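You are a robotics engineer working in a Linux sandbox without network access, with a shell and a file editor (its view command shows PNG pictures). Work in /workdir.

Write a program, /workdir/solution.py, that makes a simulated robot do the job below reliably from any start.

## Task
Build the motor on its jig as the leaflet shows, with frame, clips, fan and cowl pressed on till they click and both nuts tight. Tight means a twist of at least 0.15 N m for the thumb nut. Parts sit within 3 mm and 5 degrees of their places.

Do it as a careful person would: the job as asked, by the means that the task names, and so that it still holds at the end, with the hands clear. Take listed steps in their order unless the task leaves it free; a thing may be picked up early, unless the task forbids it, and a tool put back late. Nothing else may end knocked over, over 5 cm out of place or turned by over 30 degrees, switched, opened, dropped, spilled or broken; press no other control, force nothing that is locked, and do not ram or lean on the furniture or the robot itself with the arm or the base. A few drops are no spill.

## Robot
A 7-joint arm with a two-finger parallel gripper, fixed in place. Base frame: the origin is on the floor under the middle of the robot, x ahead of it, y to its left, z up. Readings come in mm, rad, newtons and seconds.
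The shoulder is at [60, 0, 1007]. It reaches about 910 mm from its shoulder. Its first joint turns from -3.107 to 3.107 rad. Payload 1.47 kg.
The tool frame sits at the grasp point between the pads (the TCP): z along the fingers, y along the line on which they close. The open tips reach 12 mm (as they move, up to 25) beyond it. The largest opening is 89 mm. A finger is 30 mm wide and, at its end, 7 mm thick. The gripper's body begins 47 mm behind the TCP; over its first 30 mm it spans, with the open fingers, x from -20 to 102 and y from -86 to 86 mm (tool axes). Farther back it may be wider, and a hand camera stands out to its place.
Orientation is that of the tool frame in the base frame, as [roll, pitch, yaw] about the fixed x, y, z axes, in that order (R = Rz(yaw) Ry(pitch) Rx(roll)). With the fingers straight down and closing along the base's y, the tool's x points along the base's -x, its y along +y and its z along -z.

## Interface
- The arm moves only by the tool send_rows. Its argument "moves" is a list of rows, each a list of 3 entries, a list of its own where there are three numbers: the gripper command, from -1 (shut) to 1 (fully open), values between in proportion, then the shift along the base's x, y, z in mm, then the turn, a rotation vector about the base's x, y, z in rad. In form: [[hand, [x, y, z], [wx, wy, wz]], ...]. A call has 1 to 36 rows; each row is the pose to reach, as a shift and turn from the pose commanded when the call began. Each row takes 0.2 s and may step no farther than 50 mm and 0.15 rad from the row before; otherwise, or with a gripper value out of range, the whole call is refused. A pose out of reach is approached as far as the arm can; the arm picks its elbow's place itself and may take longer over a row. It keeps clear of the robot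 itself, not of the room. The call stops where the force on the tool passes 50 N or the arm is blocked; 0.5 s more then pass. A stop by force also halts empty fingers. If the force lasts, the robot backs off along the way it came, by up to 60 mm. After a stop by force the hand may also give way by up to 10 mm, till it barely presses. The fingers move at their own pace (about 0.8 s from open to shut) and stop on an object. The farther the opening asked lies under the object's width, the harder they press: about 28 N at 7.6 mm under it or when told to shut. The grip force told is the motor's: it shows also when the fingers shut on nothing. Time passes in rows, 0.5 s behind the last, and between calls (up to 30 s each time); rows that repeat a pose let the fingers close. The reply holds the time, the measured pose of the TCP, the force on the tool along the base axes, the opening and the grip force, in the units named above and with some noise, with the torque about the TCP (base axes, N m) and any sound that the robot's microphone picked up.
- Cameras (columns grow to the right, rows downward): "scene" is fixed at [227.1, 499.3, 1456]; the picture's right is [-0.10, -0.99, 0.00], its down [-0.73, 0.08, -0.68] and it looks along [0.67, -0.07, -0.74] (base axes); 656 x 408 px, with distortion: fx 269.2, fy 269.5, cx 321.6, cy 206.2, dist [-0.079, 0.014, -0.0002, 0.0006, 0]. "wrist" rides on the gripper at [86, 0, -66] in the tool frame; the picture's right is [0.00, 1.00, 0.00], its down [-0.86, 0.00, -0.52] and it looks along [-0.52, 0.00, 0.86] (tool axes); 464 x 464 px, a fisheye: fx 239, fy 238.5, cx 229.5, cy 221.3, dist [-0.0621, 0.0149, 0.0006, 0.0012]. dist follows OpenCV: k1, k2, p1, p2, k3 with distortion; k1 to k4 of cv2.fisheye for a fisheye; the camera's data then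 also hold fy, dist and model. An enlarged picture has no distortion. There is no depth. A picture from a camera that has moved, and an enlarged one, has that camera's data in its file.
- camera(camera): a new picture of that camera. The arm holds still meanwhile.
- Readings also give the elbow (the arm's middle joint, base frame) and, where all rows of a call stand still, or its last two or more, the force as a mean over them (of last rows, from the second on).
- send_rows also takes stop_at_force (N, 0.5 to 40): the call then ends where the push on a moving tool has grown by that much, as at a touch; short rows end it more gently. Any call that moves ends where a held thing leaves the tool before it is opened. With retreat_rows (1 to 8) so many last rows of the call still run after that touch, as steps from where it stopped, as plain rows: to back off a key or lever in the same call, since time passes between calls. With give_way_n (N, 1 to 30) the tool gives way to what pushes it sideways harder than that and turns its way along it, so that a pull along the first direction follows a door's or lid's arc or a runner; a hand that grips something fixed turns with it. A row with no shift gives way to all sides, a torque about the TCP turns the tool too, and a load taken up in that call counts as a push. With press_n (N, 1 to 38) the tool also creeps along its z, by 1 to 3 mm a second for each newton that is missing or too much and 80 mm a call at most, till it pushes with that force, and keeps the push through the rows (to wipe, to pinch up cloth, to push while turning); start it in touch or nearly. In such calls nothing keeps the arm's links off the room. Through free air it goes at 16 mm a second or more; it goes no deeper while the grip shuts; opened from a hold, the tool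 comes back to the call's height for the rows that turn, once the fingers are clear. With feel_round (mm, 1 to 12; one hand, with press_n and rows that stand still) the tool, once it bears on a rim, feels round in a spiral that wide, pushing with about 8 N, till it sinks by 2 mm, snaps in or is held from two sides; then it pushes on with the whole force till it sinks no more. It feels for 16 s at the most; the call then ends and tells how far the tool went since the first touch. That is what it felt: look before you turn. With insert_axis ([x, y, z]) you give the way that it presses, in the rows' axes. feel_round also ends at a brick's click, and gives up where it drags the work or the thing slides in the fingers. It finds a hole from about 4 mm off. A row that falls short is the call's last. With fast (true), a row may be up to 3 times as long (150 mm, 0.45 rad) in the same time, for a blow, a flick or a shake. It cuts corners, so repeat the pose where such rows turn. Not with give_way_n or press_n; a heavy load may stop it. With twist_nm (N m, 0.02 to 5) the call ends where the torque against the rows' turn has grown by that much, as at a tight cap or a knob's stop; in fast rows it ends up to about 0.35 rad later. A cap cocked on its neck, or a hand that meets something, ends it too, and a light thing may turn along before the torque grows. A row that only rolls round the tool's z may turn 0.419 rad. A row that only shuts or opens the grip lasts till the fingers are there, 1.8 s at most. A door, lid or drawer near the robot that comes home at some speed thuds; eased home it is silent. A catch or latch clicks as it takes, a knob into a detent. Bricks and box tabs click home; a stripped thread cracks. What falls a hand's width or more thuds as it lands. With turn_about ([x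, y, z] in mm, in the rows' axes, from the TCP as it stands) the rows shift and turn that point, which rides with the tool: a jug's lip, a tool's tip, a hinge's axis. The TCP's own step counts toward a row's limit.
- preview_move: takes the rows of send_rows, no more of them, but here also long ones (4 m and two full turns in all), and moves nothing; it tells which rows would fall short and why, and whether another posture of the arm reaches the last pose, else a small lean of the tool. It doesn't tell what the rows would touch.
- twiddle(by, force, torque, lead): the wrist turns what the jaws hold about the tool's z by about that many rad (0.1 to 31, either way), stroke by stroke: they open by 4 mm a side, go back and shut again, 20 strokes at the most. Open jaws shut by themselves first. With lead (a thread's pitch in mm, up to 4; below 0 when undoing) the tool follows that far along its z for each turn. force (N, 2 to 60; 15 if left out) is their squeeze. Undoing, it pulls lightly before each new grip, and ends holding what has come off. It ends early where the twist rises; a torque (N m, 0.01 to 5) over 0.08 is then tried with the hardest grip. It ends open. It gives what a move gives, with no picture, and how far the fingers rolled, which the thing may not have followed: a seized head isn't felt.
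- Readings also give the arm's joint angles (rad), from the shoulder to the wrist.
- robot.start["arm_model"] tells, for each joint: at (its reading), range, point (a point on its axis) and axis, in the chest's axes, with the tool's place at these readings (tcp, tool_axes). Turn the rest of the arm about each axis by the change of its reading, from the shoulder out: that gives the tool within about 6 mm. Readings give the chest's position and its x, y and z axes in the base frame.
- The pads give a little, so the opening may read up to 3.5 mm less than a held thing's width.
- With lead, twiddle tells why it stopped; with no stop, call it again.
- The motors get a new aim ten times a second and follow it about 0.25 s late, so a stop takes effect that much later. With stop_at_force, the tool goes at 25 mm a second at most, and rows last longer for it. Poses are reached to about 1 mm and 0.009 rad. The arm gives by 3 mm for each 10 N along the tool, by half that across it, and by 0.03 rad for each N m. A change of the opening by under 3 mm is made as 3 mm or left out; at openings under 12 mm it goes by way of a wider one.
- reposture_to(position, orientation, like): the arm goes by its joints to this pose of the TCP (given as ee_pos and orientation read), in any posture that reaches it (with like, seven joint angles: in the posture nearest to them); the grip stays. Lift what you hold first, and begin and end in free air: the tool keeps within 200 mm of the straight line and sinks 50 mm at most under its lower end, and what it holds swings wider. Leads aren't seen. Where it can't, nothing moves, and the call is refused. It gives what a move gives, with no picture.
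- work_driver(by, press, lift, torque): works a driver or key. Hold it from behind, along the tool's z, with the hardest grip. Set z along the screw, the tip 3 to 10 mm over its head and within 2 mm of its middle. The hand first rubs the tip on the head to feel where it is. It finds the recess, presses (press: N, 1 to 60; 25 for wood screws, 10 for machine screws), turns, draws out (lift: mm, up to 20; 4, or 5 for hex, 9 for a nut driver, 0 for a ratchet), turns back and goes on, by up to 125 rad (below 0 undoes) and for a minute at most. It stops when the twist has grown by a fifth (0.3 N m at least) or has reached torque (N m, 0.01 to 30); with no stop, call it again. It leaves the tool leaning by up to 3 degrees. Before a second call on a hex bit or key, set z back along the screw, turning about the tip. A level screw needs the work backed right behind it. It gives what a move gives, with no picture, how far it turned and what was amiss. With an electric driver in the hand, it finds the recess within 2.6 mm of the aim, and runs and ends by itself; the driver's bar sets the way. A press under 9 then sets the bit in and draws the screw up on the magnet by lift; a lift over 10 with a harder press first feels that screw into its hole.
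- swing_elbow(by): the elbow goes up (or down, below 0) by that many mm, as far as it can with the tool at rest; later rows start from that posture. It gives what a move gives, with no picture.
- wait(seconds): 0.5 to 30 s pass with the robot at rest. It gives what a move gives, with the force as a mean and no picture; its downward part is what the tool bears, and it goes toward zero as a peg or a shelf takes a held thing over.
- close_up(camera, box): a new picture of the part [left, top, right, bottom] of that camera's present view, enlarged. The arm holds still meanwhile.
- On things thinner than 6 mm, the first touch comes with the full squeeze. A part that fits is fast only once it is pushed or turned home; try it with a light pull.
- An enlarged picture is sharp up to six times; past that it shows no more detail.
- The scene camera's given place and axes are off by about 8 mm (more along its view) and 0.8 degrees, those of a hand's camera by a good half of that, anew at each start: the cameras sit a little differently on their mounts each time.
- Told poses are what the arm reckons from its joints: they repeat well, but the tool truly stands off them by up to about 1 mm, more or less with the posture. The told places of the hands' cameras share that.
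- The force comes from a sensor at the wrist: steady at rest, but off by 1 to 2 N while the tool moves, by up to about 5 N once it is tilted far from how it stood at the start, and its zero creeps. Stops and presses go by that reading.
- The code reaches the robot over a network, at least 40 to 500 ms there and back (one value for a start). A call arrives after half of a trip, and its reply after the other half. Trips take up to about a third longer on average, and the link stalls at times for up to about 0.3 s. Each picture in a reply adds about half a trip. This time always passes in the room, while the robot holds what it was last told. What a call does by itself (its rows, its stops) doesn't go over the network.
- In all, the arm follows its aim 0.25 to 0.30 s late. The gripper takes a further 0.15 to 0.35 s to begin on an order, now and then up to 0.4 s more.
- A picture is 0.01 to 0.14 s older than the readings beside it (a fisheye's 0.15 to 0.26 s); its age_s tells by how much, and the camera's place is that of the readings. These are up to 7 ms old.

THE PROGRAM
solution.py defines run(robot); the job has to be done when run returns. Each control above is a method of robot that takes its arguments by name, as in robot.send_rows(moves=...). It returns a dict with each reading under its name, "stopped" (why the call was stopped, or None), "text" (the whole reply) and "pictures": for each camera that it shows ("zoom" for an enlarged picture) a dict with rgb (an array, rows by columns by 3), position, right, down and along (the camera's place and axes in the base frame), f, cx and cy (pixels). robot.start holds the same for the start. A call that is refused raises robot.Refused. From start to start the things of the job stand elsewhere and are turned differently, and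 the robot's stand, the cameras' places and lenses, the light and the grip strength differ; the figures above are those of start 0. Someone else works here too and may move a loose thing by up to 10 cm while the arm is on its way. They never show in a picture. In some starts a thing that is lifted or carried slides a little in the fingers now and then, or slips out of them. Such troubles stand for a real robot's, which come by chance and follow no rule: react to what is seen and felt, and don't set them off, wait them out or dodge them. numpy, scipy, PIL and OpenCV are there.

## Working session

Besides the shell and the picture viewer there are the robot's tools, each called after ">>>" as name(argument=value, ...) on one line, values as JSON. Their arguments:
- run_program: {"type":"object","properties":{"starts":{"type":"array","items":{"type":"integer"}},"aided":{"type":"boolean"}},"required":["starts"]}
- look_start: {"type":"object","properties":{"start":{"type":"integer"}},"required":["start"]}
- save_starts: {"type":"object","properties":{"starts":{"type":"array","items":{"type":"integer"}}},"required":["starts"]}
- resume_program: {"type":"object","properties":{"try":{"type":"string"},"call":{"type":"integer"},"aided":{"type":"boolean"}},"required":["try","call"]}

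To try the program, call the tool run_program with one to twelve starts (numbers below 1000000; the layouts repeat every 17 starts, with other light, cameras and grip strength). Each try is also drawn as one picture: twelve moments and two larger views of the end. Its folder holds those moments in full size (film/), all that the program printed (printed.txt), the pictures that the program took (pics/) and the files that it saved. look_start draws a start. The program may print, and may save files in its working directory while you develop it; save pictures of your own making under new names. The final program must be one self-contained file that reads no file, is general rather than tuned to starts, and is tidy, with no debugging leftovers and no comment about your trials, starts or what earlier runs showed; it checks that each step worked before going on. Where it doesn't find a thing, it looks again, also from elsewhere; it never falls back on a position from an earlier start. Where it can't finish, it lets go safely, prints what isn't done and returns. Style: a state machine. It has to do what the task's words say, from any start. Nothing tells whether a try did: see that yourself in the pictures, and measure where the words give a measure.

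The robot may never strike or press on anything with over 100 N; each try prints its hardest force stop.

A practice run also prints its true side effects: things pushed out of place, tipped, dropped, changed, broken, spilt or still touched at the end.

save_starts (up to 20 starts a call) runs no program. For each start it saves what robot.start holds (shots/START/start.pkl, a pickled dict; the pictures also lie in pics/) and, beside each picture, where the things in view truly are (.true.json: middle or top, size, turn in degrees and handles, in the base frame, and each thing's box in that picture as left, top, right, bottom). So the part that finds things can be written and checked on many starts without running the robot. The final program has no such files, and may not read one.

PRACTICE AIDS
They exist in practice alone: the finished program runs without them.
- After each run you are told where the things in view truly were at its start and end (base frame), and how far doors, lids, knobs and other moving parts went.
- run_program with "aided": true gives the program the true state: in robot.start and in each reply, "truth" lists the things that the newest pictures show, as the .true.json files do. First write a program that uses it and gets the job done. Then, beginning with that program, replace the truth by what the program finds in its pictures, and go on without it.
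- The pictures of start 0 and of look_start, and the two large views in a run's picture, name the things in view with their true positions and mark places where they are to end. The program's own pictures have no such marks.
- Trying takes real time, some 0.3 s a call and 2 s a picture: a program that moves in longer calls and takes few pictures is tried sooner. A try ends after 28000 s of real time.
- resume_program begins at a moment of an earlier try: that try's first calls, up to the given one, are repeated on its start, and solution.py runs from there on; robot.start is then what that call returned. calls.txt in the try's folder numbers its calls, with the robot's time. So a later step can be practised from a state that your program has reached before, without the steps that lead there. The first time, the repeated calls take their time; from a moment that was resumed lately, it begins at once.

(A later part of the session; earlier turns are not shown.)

```bash
cd /workdir; ls; ls runs | tail -25; wc -l solution.py; ls runs/036_start101; head -c 3000 runs/036_start101/calls.txt
```

```text
__pycache__
dev
pics
runs
shots
solution.py
src
src_021
src_030
src_031
src_033
src_035
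start0
033_start72
034_start73
034_start74
034_start75
034_start76
034_start77
034_start78
035_start79
035_start80
035_start81
035_start82
035_start83
035_start84
035_start85
035_start86
036_start101
036_start102
036_start103
036_start104
036_start105
036_start106
036_start107
036_start108
036_start109
036_start110
2023 solution.py
calls.txt
film
film.png
pics
printed.txt
solution.py
1 1.1 s send_rows
2 4.8 s reposture_to
3 6.0 s send_rows
4 6.2 s camera
5 13.8 s send_rows
6 14.0 s close_up
7 19.4 s send_rows
8 19.6 s close_up
9 24.1 s send_rows
10 24.3 s close_up
11 28.8 s send_rows
12 29.0 s close_up
13 33.6 s send_rows
14 33.9 s close_up
15 38.3 s send_rows
16 38.6 s close_up
17 43.4 s send_rows
18 43.6 s close_up
19 48.4 s send_rows
20 51.0 s send_rows
21 55.4 s send_rows
22 55.6 s close_up
23 60.7 s send_rows
24 61.0 s close_up
25 65.7 s send_rows
26 65.9 s close_up
27 71.0 s send_rows
28 71.3 s close_up
29 76.0 s send_rows
30 76.2 s close_up
31 80.9 s send_rows
32 81.2 s close_up
33 86.4 s send_rows
34 86.7 s close_up
35 91.5 s send_rows
36 91.7 s close_up
37 96.6 s send_rows
38 96.8 s close_up
39 102.0 s send_rows
40 102.2 s close_up
41 107.0 s send_rows
42 107.2 s close_up
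43 112.0 s send_rows
44 112.2 s close_up
45 122.0 s send_rows
46 122.3 s close_up
47 125.2 s send_rows
48 127.5 s send_rows
49 128.6 s send_rows
50 134.0 s send_rows
51 134.2 s close_up
52 134.6 s close_up
53 136.7 s send_rows
54 138.4 s send_rows
55 140.0 s send_rows
56 141.5 s send_rows
57 142.5 s send_rows
58 144.2 s send_rows
59 144.4 s close_up
60 145.5 s send_rows
61 147.4 s send_rows
62 147.7 s close_up
63 155.3 s send_rows
64 155.5 s close_up
65 157.4 s send_rows
66 159.4 s send_rows
67 160.9 s send_rows
68 162.1 s send_rows
69 167.5 s send_rows
70 167.8 s close_up
71 168.1 s close_up
72 170.2 s send_rows
73 171.6 s send_rows
74 173.1 s send_rows
75 174.2 s send_rows
76 175.2 s send_rows
77 176.9 s send_rows
78 177.2 s close_up
79 178.2 s send_rows
80 180.2 s send_rows
81 180.4 s close_up
82 183.8 s send_rows
83 184.0 s close_up
84 188.5 s send_rows
85 190.8 s send_rows
86 192.1 s send_rows
87 196.4 s send_rows
88 196.7 s close_up
89 197.1 s close_up
90 199.2 s send_rows
91 201.2 s send_rows
92 203.8 s send_rows
93 205.4 s send_rows
94 207.7 s send_rows
95 209.4 s send_rows
96 213.5 s send_rows
97 216.8 s send_rows
98 217.9 s send_rows
99 219.1 s send_rows
100 220.8 s send_rows
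101 221.0 s close_up
102 222.1 s send_rows
103 224.0 s send_rows
104 224.2 s close_up
105 229.5 s send_rows
106 231.8 s send_rows
107 232.0 s close_up
108 233.9 s send_rows
109 235.7 s send_rows
110 238.0 s send_rows
111 239.8 s send_rows
112 240.9 s send_rows
113 249.6 s send_rows
114 251.1 s send_rows
115 251.3 s close_up
116 251.8 s close_up
117 254.3 s send_rows
118 257.4 s send_rows
119 258.9 s send_rows
120 260.7 s send_rows
121 261.6 s send_rows
122 266.4 s send_rows
123 268.5 s send_rows
124 268.8 s close_up
125 269.8 s send_rows
126 271.8 s send_rows
127 272.0 s close_up
128 275.4 s send_rows
129 275.6 s close_up
130 278.1 s send_rows
131 279.8 s send_rows
132 281.0 s send_rows
133 288.1 s send_rows
134 288.3 s close_up
135 288.7 s close_up
136 291.2 s send_rows
137 294.3 s send_rows
138 295.9 s send_rows
139 297.6 s send_rows
140 298.6 s send_rows
141 300.3 s send_rows
142 300.5 s close_up
143 301.6 s send_rows
144 303.5 s send_rows
145 303.8 s close_up
146 
```

```bash
cd /workdir; for d in runs/036_start1*; do echo "== $d: calls $(wc -l < $d/calls.txt); $(cat $d/printed.txt | tail -3)"; grep -n -i -E "left the tool|thud|slid|slip|crack|drop" $d/calls.txt | cut -c1-260; done
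```

```text
== runs/036_start101: calls 506; The motor is built.
== runs/036_start102: calls 522; The motor is built.
== runs/036_start103: calls 494; The motor is built.
== runs/036_start104: calls 501; The motor is built.
== runs/036_start105: calls 512; The motor is built.
== runs/036_start106: calls 493; The motor is built.
== runs/036_start107: calls 478; The motor is built.
== runs/036_start108: calls 518; The motor is built.
== runs/036_start109: calls 507; The motor is built.
== runs/036_start110: calls 491; The motor is built.
```

View /workdir/runs/036_start101/film.png

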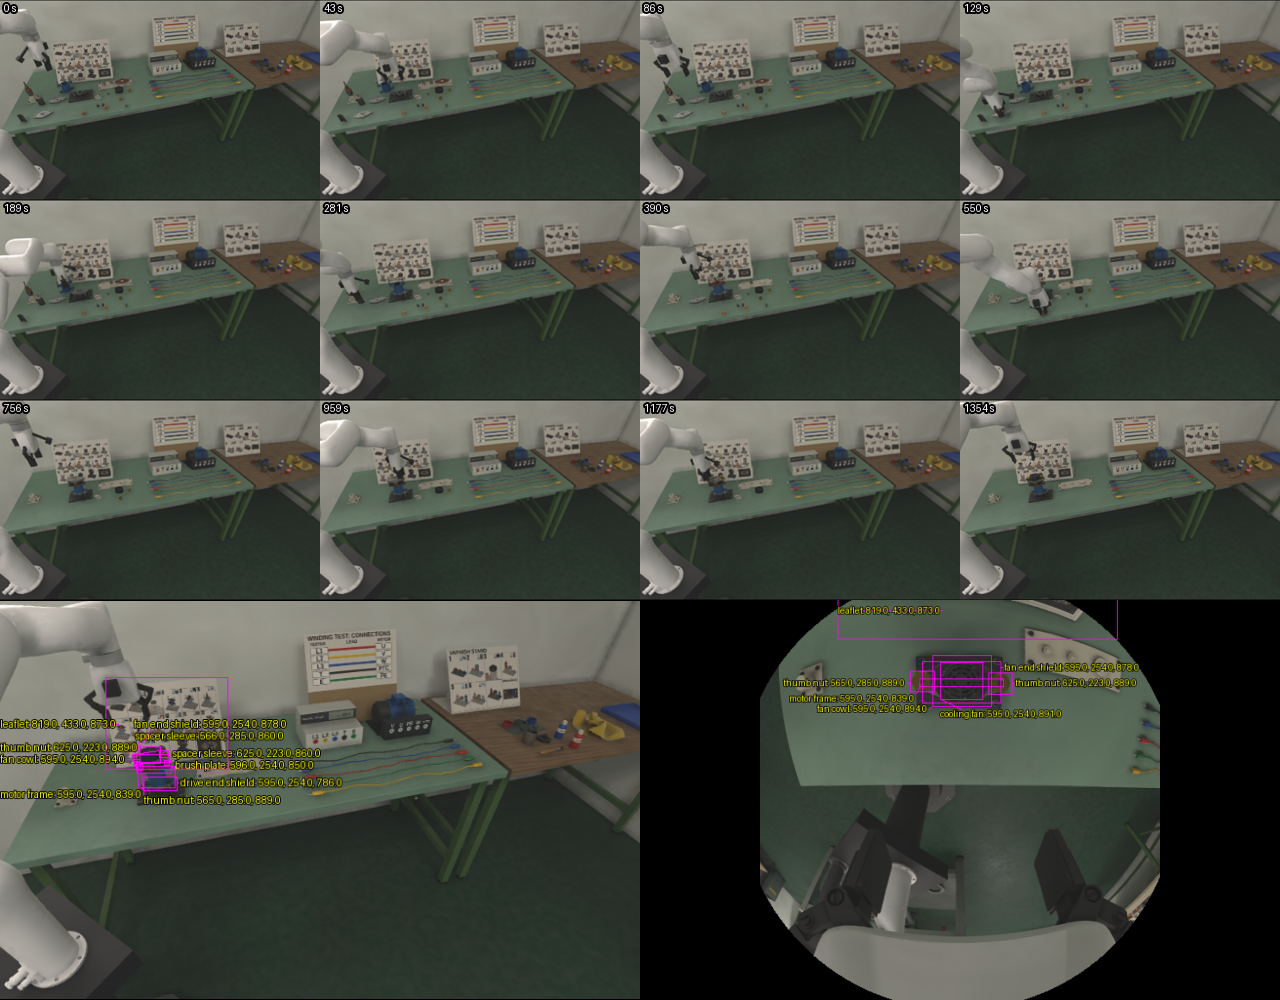

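```bash
cd /workdir; for d in runs/036_start1*; do echo "== $d"; awk '{ $1="";$2="";$3=""; print }' $d/calls.txt | sed -E 's/[0-9]+(\.[0-9]+)?/N/g' | sort | uniq -c | sort -rn | cut -c1-200; tail -1 $d/calls.txt; cmp $d/solution.py solution.py && echo same; done
```

```text
== runs/036_start101
    370    send_rows
    126    close_up
      6    twiddle
      3    reposture_to
      1    camera
506 1353.7 s send_rows
same
== runs/036_start102
    385    send_rows
    127    close_up
      6    twiddle
      3    reposture_to
      1    camera
522 1438.3 s send_rows
same
== runs/036_start103
    364    send_rows
    120    close_up
      6    twiddle
      3    reposture_to
      1    camera
494 1396.9 s send_rows
same
== runs/036_start104
    365    send_rows
    128    close_up
      6    twiddle
      1    reposture_to
      1    camera
501 1231.4 s send_rows
same
== runs/036_start105
    379    send_rows
    124    close_up
      6    twiddle
      2    reposture_to
      1    camera
512 1386.4 s send_rows
same
== runs/036_start106
    363    send_rows
    120    close_up
      6    twiddle
      3    reposture_to
      1    camera
493 1253.2 s send_rows
same
== runs/036_start107
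    350    send_rows
    120    close_up
      6    twiddle
      1    reposture_to
      1    camera
478 1238.5 s send_rows
same
== runs/036_start108
    377    send_rows
    131    close_up
      6    twiddle
      3    reposture_to
      1    camera
518 1262.9 s send_rows
same
== runs/036_start109
    367    send_rows
    130    close_up
      6    twiddle
      3    reposture_to
      1    camera
507 1336.0 s send_rows
same
== runs/036_start110
    357    send_rows
    125    close_up
      6    twiddle
      2    reposture_to
      1    camera
491 1317.0 s send_rows
same
```

```bash
cd /workdir; ls runs/036_start101/film | head -20; ls runs/036_start101/pics | head -8; ls runs/036_start101/pics | wc -l; cat runs/036_start101/pics/$(ls runs/036_start101/pics | grep json | tail -1); echo; grep -n -E "^class |^def |    def " solution.py | head -200
```

```text
00_0s.png
01_43s.png
02_86s.png
03_129s.png
04_189s.png
05_281s.png
06_390s.png
07_550s.png
08_756s.png
09_959s.png
10_1177s.png
11_1354s.png
000_scene.json
000_scene.png
000_wrist.json
000_wrist.png
005_wrist.json
005_wrist.png
008_zoom.json
008_zoom.png
258
{"position": [595.0, 255.2, 1035.4], "right": [0.7083, -0.7059, 0.003], "down": [-0.6052, -0.6051, 0.5173], "along": [-0.3634, -0.3683, -0.8557], "f": 473.3, "cx": 209.2, "cy": 584.4, "age_s": 0.237}
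23:class Trouble(Exception):
29:def pose(position=(0, 0, 0), yaw=0.0, lean=(0, 0, 0)):
37:def shift(x=0.0, y=0.0, z=0.0):
41:def inverse(frame):
45:def carry(frame, points):
50:def turn_of(matrix):
54:def yaw_of(frame):
58:def tilt_of(frame):
62:def wrap(angle, period=2 * PI):
66:def heading(angle):
70:def gap(first, second):
75:def alike(first, second):
81:def thinned(points, cell):
87:def upright(frame):
91:def leaning(x=0.0, y=0.0, z=0.0):
99:def tool_pose(position, yaw, tilt=0.0):
107:def disc(radius, x0=0.0, y0=0.0):
111:def box(length, width, x0=0.0, y0=0.0):
115:def wedge(half_angle):
120:def mirrored(outline):
124:def joined(*outlines):
128:def common(*outlines):
132:def without(outline, *holes):
136:def ring(outer, inner):
144:def flange(x, y):
153:def normals(outline, points, step=0.01):
159:class Prism:
162:    def __init__(self, outline, foot, top, rim=True, sides=False, base=False):
167:    def loops(self):
179:    def rim(self, levels):
190:    def silhouette(self, eye):
200:    def skin(self, spacing):
209:class Shape:
216:    def __init__(self, name, prisms, paint=None, period=0.0, face=0, reversible=False, rests=()):
224:    def rims(self):
228:    def all_rims(self):
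242:    def cloud(self):
246:    def skin(self):
250:    def radius(self):
254:    def centre(self):
259:    def size(self):
264:    def middle(self):
268:    def holds(self, points, margin=0.0):
276:    def hides(self, points, eye):
291:    def edges(self, eye, complete):
296:    def spots(self, low, high):
306:class Paint:
392:def holder(length, width, radius, height):
402:def tip_reach(width):
407:def hand_blocks(width):
420:def fingers(width):
428:def clearance(tool, width, points):
436:def underside(tool, width):
444:class Thing:
452:    def middle(self):
457:    def cloud(self):
461:    def bottom(self):
465:    def bounds(self):
470:    def holds(self, points, margin=0.0):
473:    def moved(self, frame, score=1.0):
478:class View:
481:    def __init__(self, picture, tool, width):
488:    def correct(self, mount, bias):
493:    def eye(self):
496:    def project(self, points):
499:    def inside(self, pixels, border=3):
503:    def sample(self, pixels):
508:    def visible(self, points, screens):
516:    def edges_of(self, thing, screens=()):
521:    def edge_map(self, blur):
527:    def scale(self, point):
531:    def trace(self, frame, edges, reach):
549:    def misfit(self, frame, edges, trace):
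554:    def confirms(self, frame, edges):
561:    def colours(self, points, screens):
566:def lens(picture, points):
578:def edge_directions(image, blur, known):
588:def tint_of(colours):
594:def closeness(tints, tint, spread):
599:class Palette:
604:    def bears_out(self, view, thing, screens):
613:class Plan:
616:    def __init__(self, view, frame, half, cell, palette=None):
636:    def painted(self, paint):
641:    def bare(self, points):
646:    def covered(self, things):
658:    def newcomers(self, earlier, gone, known, holders, shape):
681:    def search(self, shape, level, yaws, count=1, within=np.inf, on_bench=False):
696:        def mean_over(layer, kernel):
727:def yaws_of(shape, cell, span=None):
736:def pivot_of(thing):
740:def seek(view, thing, spans, screens=(), pivot=None, step=0.8):
770:def fit(views, thing, slack, screens=(), pivot=None, reach=1.2):
778:    def moved(change):
791:        def errors(guess):
802:def locate(view, thing, doubt, screens=(), turn=6 * DEG):
810:def likely_poses(view, shape, spot, doubt, step):
826:def identify(views, shape, spot, doubt, screens):
839:    def merit(entry):
849:def support(view, thing, screens):
860:def candidates(view, centre, half, palette, shapes):
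872:def sort_out(finds, wanted, known):
874:    def clashes(thing, view, others):
904:def bearing_of(position):
909:def wrist_turn(tool):
914:def path(start, end, stride, swing):
930:class Hand:
933:    def __init__(self, robot):
947:    def read(self, reply):
957:    def position(self):
961:    def tangled(self):
967:    def rows(self, poses):
971:    def run(self, poses, **limits):
988:    def move(self, *targets, width=None, stride=45.0, swing=0.14, rest=0, **limits):
997:    def grip(self, width):
1000:    def settle(self, target, tolerance=0.5):
1010:    def spare_reach(self, tool):
1016:    def drawn_in(self, tool):
1022:    def straighten(self, target):
1030:    def eye_at(self, position, yaw, tilt=0.0):
1035:    def learn_mount(self, sightings, frame):
1044:        def unpack(x):
1047:        def errors(x):
1056:    def slide_mount(self, rise):
1061:    def seen(self, picture):
1067:    def look_wide(self):
1070:    def look(self, points, margin=0.0):
1086:class Step:
1103:    def near(self):
1107:    def hold(self, turn, tilt):
1113:def both(make):
1141:class Grasp:
1155:    def tool(self):
1159:def fitting_grasps(step, part, floor, jig, reachable):
1176:def strain(tool):
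1182:def contact(points):
1195:def facings(frame, shape):
1202:def turning_grasps(part, floor):
1222:def pinches(frame, shape, tips, floor):
1239:def shut_fingers(spot, yaw, tilt):
1244:def pushes(part, yaw, floor):
1258:def drags(part, yaw, floor):
1275:class Job:
1278:    def __init__(self, robot):
1295:    def step(self):
1299:    def bench(self):
1303:    def motor(self):
1307:    def top(self):
1311:    def unwind(self):
1319:    def travel(self, target, **how):
1333:    def obstacles(self, but=None, margin=8.0):
1343:    def place_leaflet(self, plans):
1352:    def ferry(self, *targets, doubt=0.0):
1360:        def lowest(tool):
1379:    def find_jig(self):
1406:    def jig_in(view, guess, doubt):
1411:    def calibrate(self):
1429:        def tint(spots):
1436:    def touch_jig(self):
1450:    def overlook(self, spot, height, margin, aside=0.0):
1460:    def lacking(self, things):
1465:    def survey(self):
1485:    def search(self):
1493:        def misses_at(spot):
1515:    def examine_motor(self):
1521:    def examine(self, spot, doubt=None):
1541:    def impossible(self, thing, others):
1551:    def reachable(self, tool):
1554:    def stored(self, part):
1557:    def plan_grasp(self, part):
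1563:        def best_of(grasps, floor, best):
1588:    def choose(self):
1605:    def way_out(self):
1611:        def overreach(point):
1614:        def merit(yaw):
1622:        def free(tool):
1634:    def nudge(self):
1650:    def hover(self):
1655:    def approach(self):
1675:    def pick(self):
1699:    def free_place(self):
1736:    def set_down(self):
1761:    def let_go(self):
1770:    def held_thing(self):
1774:    def above_goal(self):
1778:    def turned(self):
1783:    def snapped(self):
1787:    def measure_held(self, slide=4.0, swing=6 * DEG):
1801:    def base_of(self, guide):
1808:    def bring(self):
1825:    def insert(self):
1850:    def draw_up(self):
1857:    def release(self):
1865:    def press(self):
1881:    def inspect(self, thing, yaw):
1897:    def check(self):
1920:    def fasten(self):
1941:    def count_in(self):
1951:    def holding(self):
1954:    def advance(self, state):
```

```bash
cd /workdir; ls dev src
```

```text
dev:
build.sh
c1.py
c2.py
c3.py
c4.py
cal5.npy
cfg.json
circ.py
dims.py
e1.py
e2.py
e40.py
ed.py
go.sh
kin.py
lg.sh
lg2.sh
lib0.py
m.png
m0.png
m1.png
m2.png
m3.png
m4.png
main.py
mont.py
off.py
ov.sh
p1.py
scenes0.png
scenes1.png
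scenes2.png
sm.py
st.pkl
stats.py
t_dev.py
t_survey.py
vis0.py
x1.py
x10.py
x11.py
x12.py
x13.py
x14.py
x15.py
x16.py
x17.py
x18.py
x19.py
x2.py
x20.py
x21.py
x22.py
x23.py
x24.py
x25.py
x26.py
x27.py
x28.py
x29.py
x3.py
x30.py
x31.py
x32.py
x33.py
x34.pkl
x34.py
x35.py
x36.py
x37.py
x4.py
x5.py
x6.py
x7.py
x7b.py
x8.py
x9.py
y1.py
y2.py
y3.py
y4.py
y5.py
y6.py

src:
a_geom.py
b_shapes.py
c_vision.py
d_hand.py
e_steps.py
f_job.py
```

```bash
cd /workdir; sed -n 925,1140p solution.py
```

```text
        step[:3, 3] = start[:3, 3] + share * line
        poses.append(step)
    return poses


class Hand:
    """The tool: where it is told to be (aim), where it is (pose), what it feels, hears and sees."""

    def __init__(self, robot):
        self.robot, self.command, self.sounds, self.fell_short = robot, 1.0, [], False
        self.read(robot.start)
        self.aim = self.pose.copy()
        self.lens = robot.start["pictures"]["wrist"]
        self.on_tool = inverse(self.pose) @ View(self.lens, self.pose, self.width).told
        self.mount, self.bias = np.eye(4), np.zeros(3)
        model = robot.start["arm_model"]
        joints = np.array(model["point"])
        self.shoulder = joints[1] + robot.start["chest position"]
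        self.arm_length = np.linalg.norm(joints[3] - joints[1]) + np.linalg.norm(joints[5] - joints[3])
        wrist = (np.array(model["tcp"]) - joints[5]) @ np.array(model["tool_axes"]).T
        self.hand_length, self.wrist_offset = wrist[2], np.linalg.norm(wrist[:2])

    def read(self, reply):
        self.reply = reply
        self.pose = pose(reply["ee_pos"], lean=Rotation.from_euler("xyz", reply["orientation"]).as_rotvec())
        self.force = np.array(reply["wrist_force"])
        self.width = reply["opening"]
        self.fell_short |= "out of reach" in reply["text"]
        self.sounds += [line for line in reply["text"].splitlines() if line.startswith("heard")]
        return reply

    @property
    def position(self):
        return self.pose[:3, 3]

    @property
    def tangled(self):
        """Whether the arm has strayed far from its usual posture."""
        _, _, upper_roll, _, lower_roll, wrist_bend, _ = self.reply["joint angles"]
        return (self.fell_short or abs(upper_roll) > 0.8 or abs(lower_roll) > 1.4 or wrist_bend < 0.1
                or tilt_of(self.pose) < 125 * DEG)

    def rows(self, poses):
        return [[self.command, (step[:3, 3] - self.aim[:3, 3]).tolist(), turn_of(step @ inverse(self.aim)).tolist()]
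                for step in poses]

    def run(self, poses, **limits):
        """Sends poses as rows. True if the arm ran through them all."""
        while poses:
            count = 1
            while count < min(len(poses), 36) and np.linalg.norm(turn_of(poses[count] @ inverse(self.aim))) < 2.8:
                count += 1
            batch, poses = poses[:count], poses[count:]
            reply = self.read(self.robot.send_rows(moves=self.rows(batch), **limits))
            self.aim = batch[-1].copy()
            if reply["stopped"] or "out of reach" in reply["text"]:
                self.aim = self.pose.copy()
                return False
        astray = inverse(self.aim) @ self.pose
        if np.linalg.norm(astray[:3, 3]) > 2.5 or np.linalg.norm(turn_of(astray)) > 0.02:
            self.aim = self.pose.copy()
        return True

    def move(self, *targets, width=None, stride=45.0, swing=0.14, rest=0, **limits):
        """Goes through the targets in straight lines and rests for some rows. True if it got there."""
        if width is not None:
            self.command = float(np.clip(2 * width / WIDEST - 1, -1, 1))
        poses = [self.aim]
        for target in targets:
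            poses += path(poses[-1], target, stride, swing)
        return self.run(poses[1:] + [poses[-1]] * rest, **limits)

    def grip(self, width):
        self.move(width=width, rest=2)

    def settle(self, target, tolerance=0.5):
        """Brings the measured pose onto the target by aiming off."""
        for _ in range(3):
            miss = target @ inverse(self.pose)
            error = (target[:3, 3] - self.position) * [1, 1, 0]
            if np.linalg.norm(error) < tolerance and np.linalg.norm(turn_of(miss)) < 0.007:
                return
            aim = pose(self.aim[:3, 3] + 0.6 * error, lean=0.6 * turn_of(miss)) @ pose(lean=turn_of(self.aim))
            self.move(shift(z=3) @ aim, aim, rest=3)

    def spare_reach(self, tool):
        """How much the arm is short of full stretch with the tool there."""
        line = carry(tool, (0, 0, -self.hand_length)) - self.shoulder
        along = line @ tool[:3, 2]
        return self.arm_length - np.hypot(along, np.linalg.norm(line - along * tool[:3, 2]) - self.wrist_offset)

    def drawn_in(self, tool):
        """The pose, drawn towards the robot as far as the arm needs it."""
        while self.spare_reach(tool) < SPARE_REACH:
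            tool = shift(*-2 * heading(bearing_of(tool[:3, 3]))) @ tool
        return tool

    def straighten(self, target):
        """Goes to the target with the elbow up and the wrist off its stops."""
        bearing = bearing_of(target[:3, 3])
        self.read(self.robot.reposture_to(
            position=target[:3, 3].tolist(), orientation=Rotation.from_matrix(target[:3, :3]).as_euler("xyz").tolist(),
            like=[bearing, 0.0, 0.0, 1.8, 0.0, 1.3, -wrist_turn(target)]))
        self.aim, self.fell_short = self.pose.copy() if self.reply["stopped"] else target.copy(), False

    def eye_at(self, position, yaw, tilt=0.0):
        """The tool's pose that puts the camera at a position."""
        tool = tool_pose((0, 0, 0), yaw, tilt)
        return shift(*(position - carry(tool, self.on_tool[:3, 3]))) @ tool

    def learn_mount(self, sightings, frame):
        """Finds the camera's true place on the hand from traced edges of one thing, and returns that thing's pose."""
        views = [view for view, _, _ in sightings]
        terms = np.vstack([np.c_[view.reading[:3, :3], np.eye(3)[:, :2]] for view in views])
        offsets = np.concatenate([view.told[:3, 3] - view.reading[:3, 3] for view in views])
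        solved = np.linalg.lstsq(terms, offsets, rcond=None)[0]
        self.on_tool[:3, 3], self.bias = solved[:3], np.r_[solved[3:], 0]
        turn = pose(lean=turn_of(self.on_tool))

        def unpack(x):
            return inverse(turn) @ pose((x[0], x[1], 0), lean=x[2:5] / 200) @ turn, frame @ pose(x[5:8], x[8] / 100)

        def errors(x):
            mount, place = unpack(x)
            return np.concatenate([view.correct(mount, self.bias).misfit(place, edges, trace)
                                   for view, edges, trace in sightings])

        rough = least_squares(errors, np.zeros(9), loss="soft_l1").x
        self.mount, place = unpack(least_squares(errors, rough, loss="cauchy", f_scale=0.5).x)
        return place

    def slide_mount(self, rise):
        """Corrects the camera's place along the hand, given that things are higher by rise than it showed."""
        turn = pose(lean=turn_of(self.on_tool))
        self.mount = inverse(turn) @ shift(z=-rise) @ turn @ self.mount

    def seen(self, picture):
        view = View(picture, self.pose.copy(), self.width).correct(self.mount, self.bias)
        view.reading = self.pose.copy()
        view.tool[:3, 3] = view.told[:3, 3] - self.bias - self.pose[:3, :3] @ self.on_tool[:3, 3]
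        return view

    def look_wide(self):
        return self.seen(self.robot.camera(camera="wrist")["pictures"]["wrist"])

    def look(self, points, margin=0.0):
        """A close-up that takes in the points, with a margin around them."""
        local = carry(inverse(self.pose @ self.on_tool @ self.mount), np.atleast_2d(points))
        pixels = lens(self.lens, local)
        extra = margin * self.lens["f"] / np.linalg.norm(local, axis=1, keepdims=True)
        low, high = (pixels - extra).min(0), (pixels + extra).max(0)
        size = np.array(self.lens["rgb"].shape[1::-1])
        half = np.clip((high - low).max() / 2, size.min() / 12, size.min() / 3)
        middle = np.clip((low + high) / 2, half, size - half)
        corners = [int(round(value)) for value in (*(middle - half), *(middle + half))]
        return self.seen(self.robot.close_up(camera="wrist", box=corners)["pictures"]["zoom"])


# ------------------------------------------------------------------------------------- the leaflet

@dataclass
class Step:
    """A part, its seat in the jig's frame, and how it is handled. Heights on the part count from its foot."""
    shape: Shape
    seat: np.ndarray
    span: float             # its width between the pads
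    tips: float             # the height of the finger tips on it
    entry: float            # how far above its seat it begins to go in
    guide: Shape            # the thing to aim by
    side: float = 0.0       # where the camera stands when it goes in: 0 on the studs' line, PI / 2 behind the jig
    grip: tuple = (0, 0)    # the middle of the pads in its own x and y
    swivel: float = 0.0     # how far the fingers may be turned from square to it
    short: float = 0.0      # how far above its seat the fingers have to let go
    pusher: float = 0.0     # the opening at which the finger tips bear on its top
    leeway: float = 5.0     # how far beside its seat it may seem to be and still be surely in
    clicks: bool = False

    @property
    def near(self):
        """How far above its seat it may stop and still be surely in."""
        return self.short + max(4.0 if self.clicks else 2.0, (0.3 if self.shape is MAGNET else 0.12) * self.entry)

    def hold(self, turn, tilt):
        """The tool's pose in the part's frame."""
        yaw = self.side - yaw_of(self.seat) + turn
        return tool_pose((*self.grip, self.tips + 3), yaw, tilt) @ shift(z=3 - tip_reach(self.span))


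def both(make):
    return [make(pose()), make(pose(yaw=PI))]


STEPS = [
    Step(DRIVE_SHIELD, shift(), 58, 1, 10, JIG, pusher=30),
    Step(BEARING, shift(z=8), 26, 3, 6.5, DRIVE_SHIELD, short=4.3, pusher=10),
    Step(FRAME, shift(z=10), 58, 46, 14, DRIVE_SHIELD, pusher=46, clicks=True),
    *both(lambda turn: Step(MAGNET, turn @ shift(z=14), 13.2, 39, 56, FRAME, grip=(0, 17.8), short=18, leeway=3)),
    Step(ARMATURE, shift(z=-20), 20, 94, 90, FRAME),
    Step(BRUSH_PLATE, shift(z=70), 58, -1, 56, FRAME, swivel=20 * DEG, pusher=36),
    *both(lambda turn: Step(BRUSH, turn @ shift(0, 18, 76), 10, 7, 14, BRUSH_PLATE, PI / 2, (0, 8.5))),
    *both(lambda turn: Step(CLIP, turn @ shift(0, 20.5, 76), 19, 4, 14, BRUSH_PLATE, PI / 2, (0, 3), clicks=True)),
    *both(lambda turn: Step(SLEEVE, turn @ shift(STUD, 0, 76), 15, 3, 44, BRUSH_PLATE, pusher=9)),
    Step(BEARING, shift(z=96), 26, 1, 30, ARMATURE, PI / 2, pusher=14),
    Step(FAN_SHIELD, shift(z=96), 58, 1, 30, BRUSH_PLATE, pusher=30),
    *both(lambda turn: Step(NUT, turn @ shift(STUD, 0, 108), 23, 2, 12, FAN_SHIELD, short=6)),
    Step(FAN, shift(z=110), 45, 4, 16, ARMATURE, pusher=11, clicks=True),
    Step(COWL, shift(z=108), 57.6, 3, 18, FAN_SHIELD, pusher=44, clicks=True)]


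# ---------------------------------------------------------------------------- ways to take a part

LEAST_BITE = 3.2        # how far the pads have to reach down a part's side
SHOVING_TILTS = np.radians([0, 30, 55, -10, -17])


@dataclass
```

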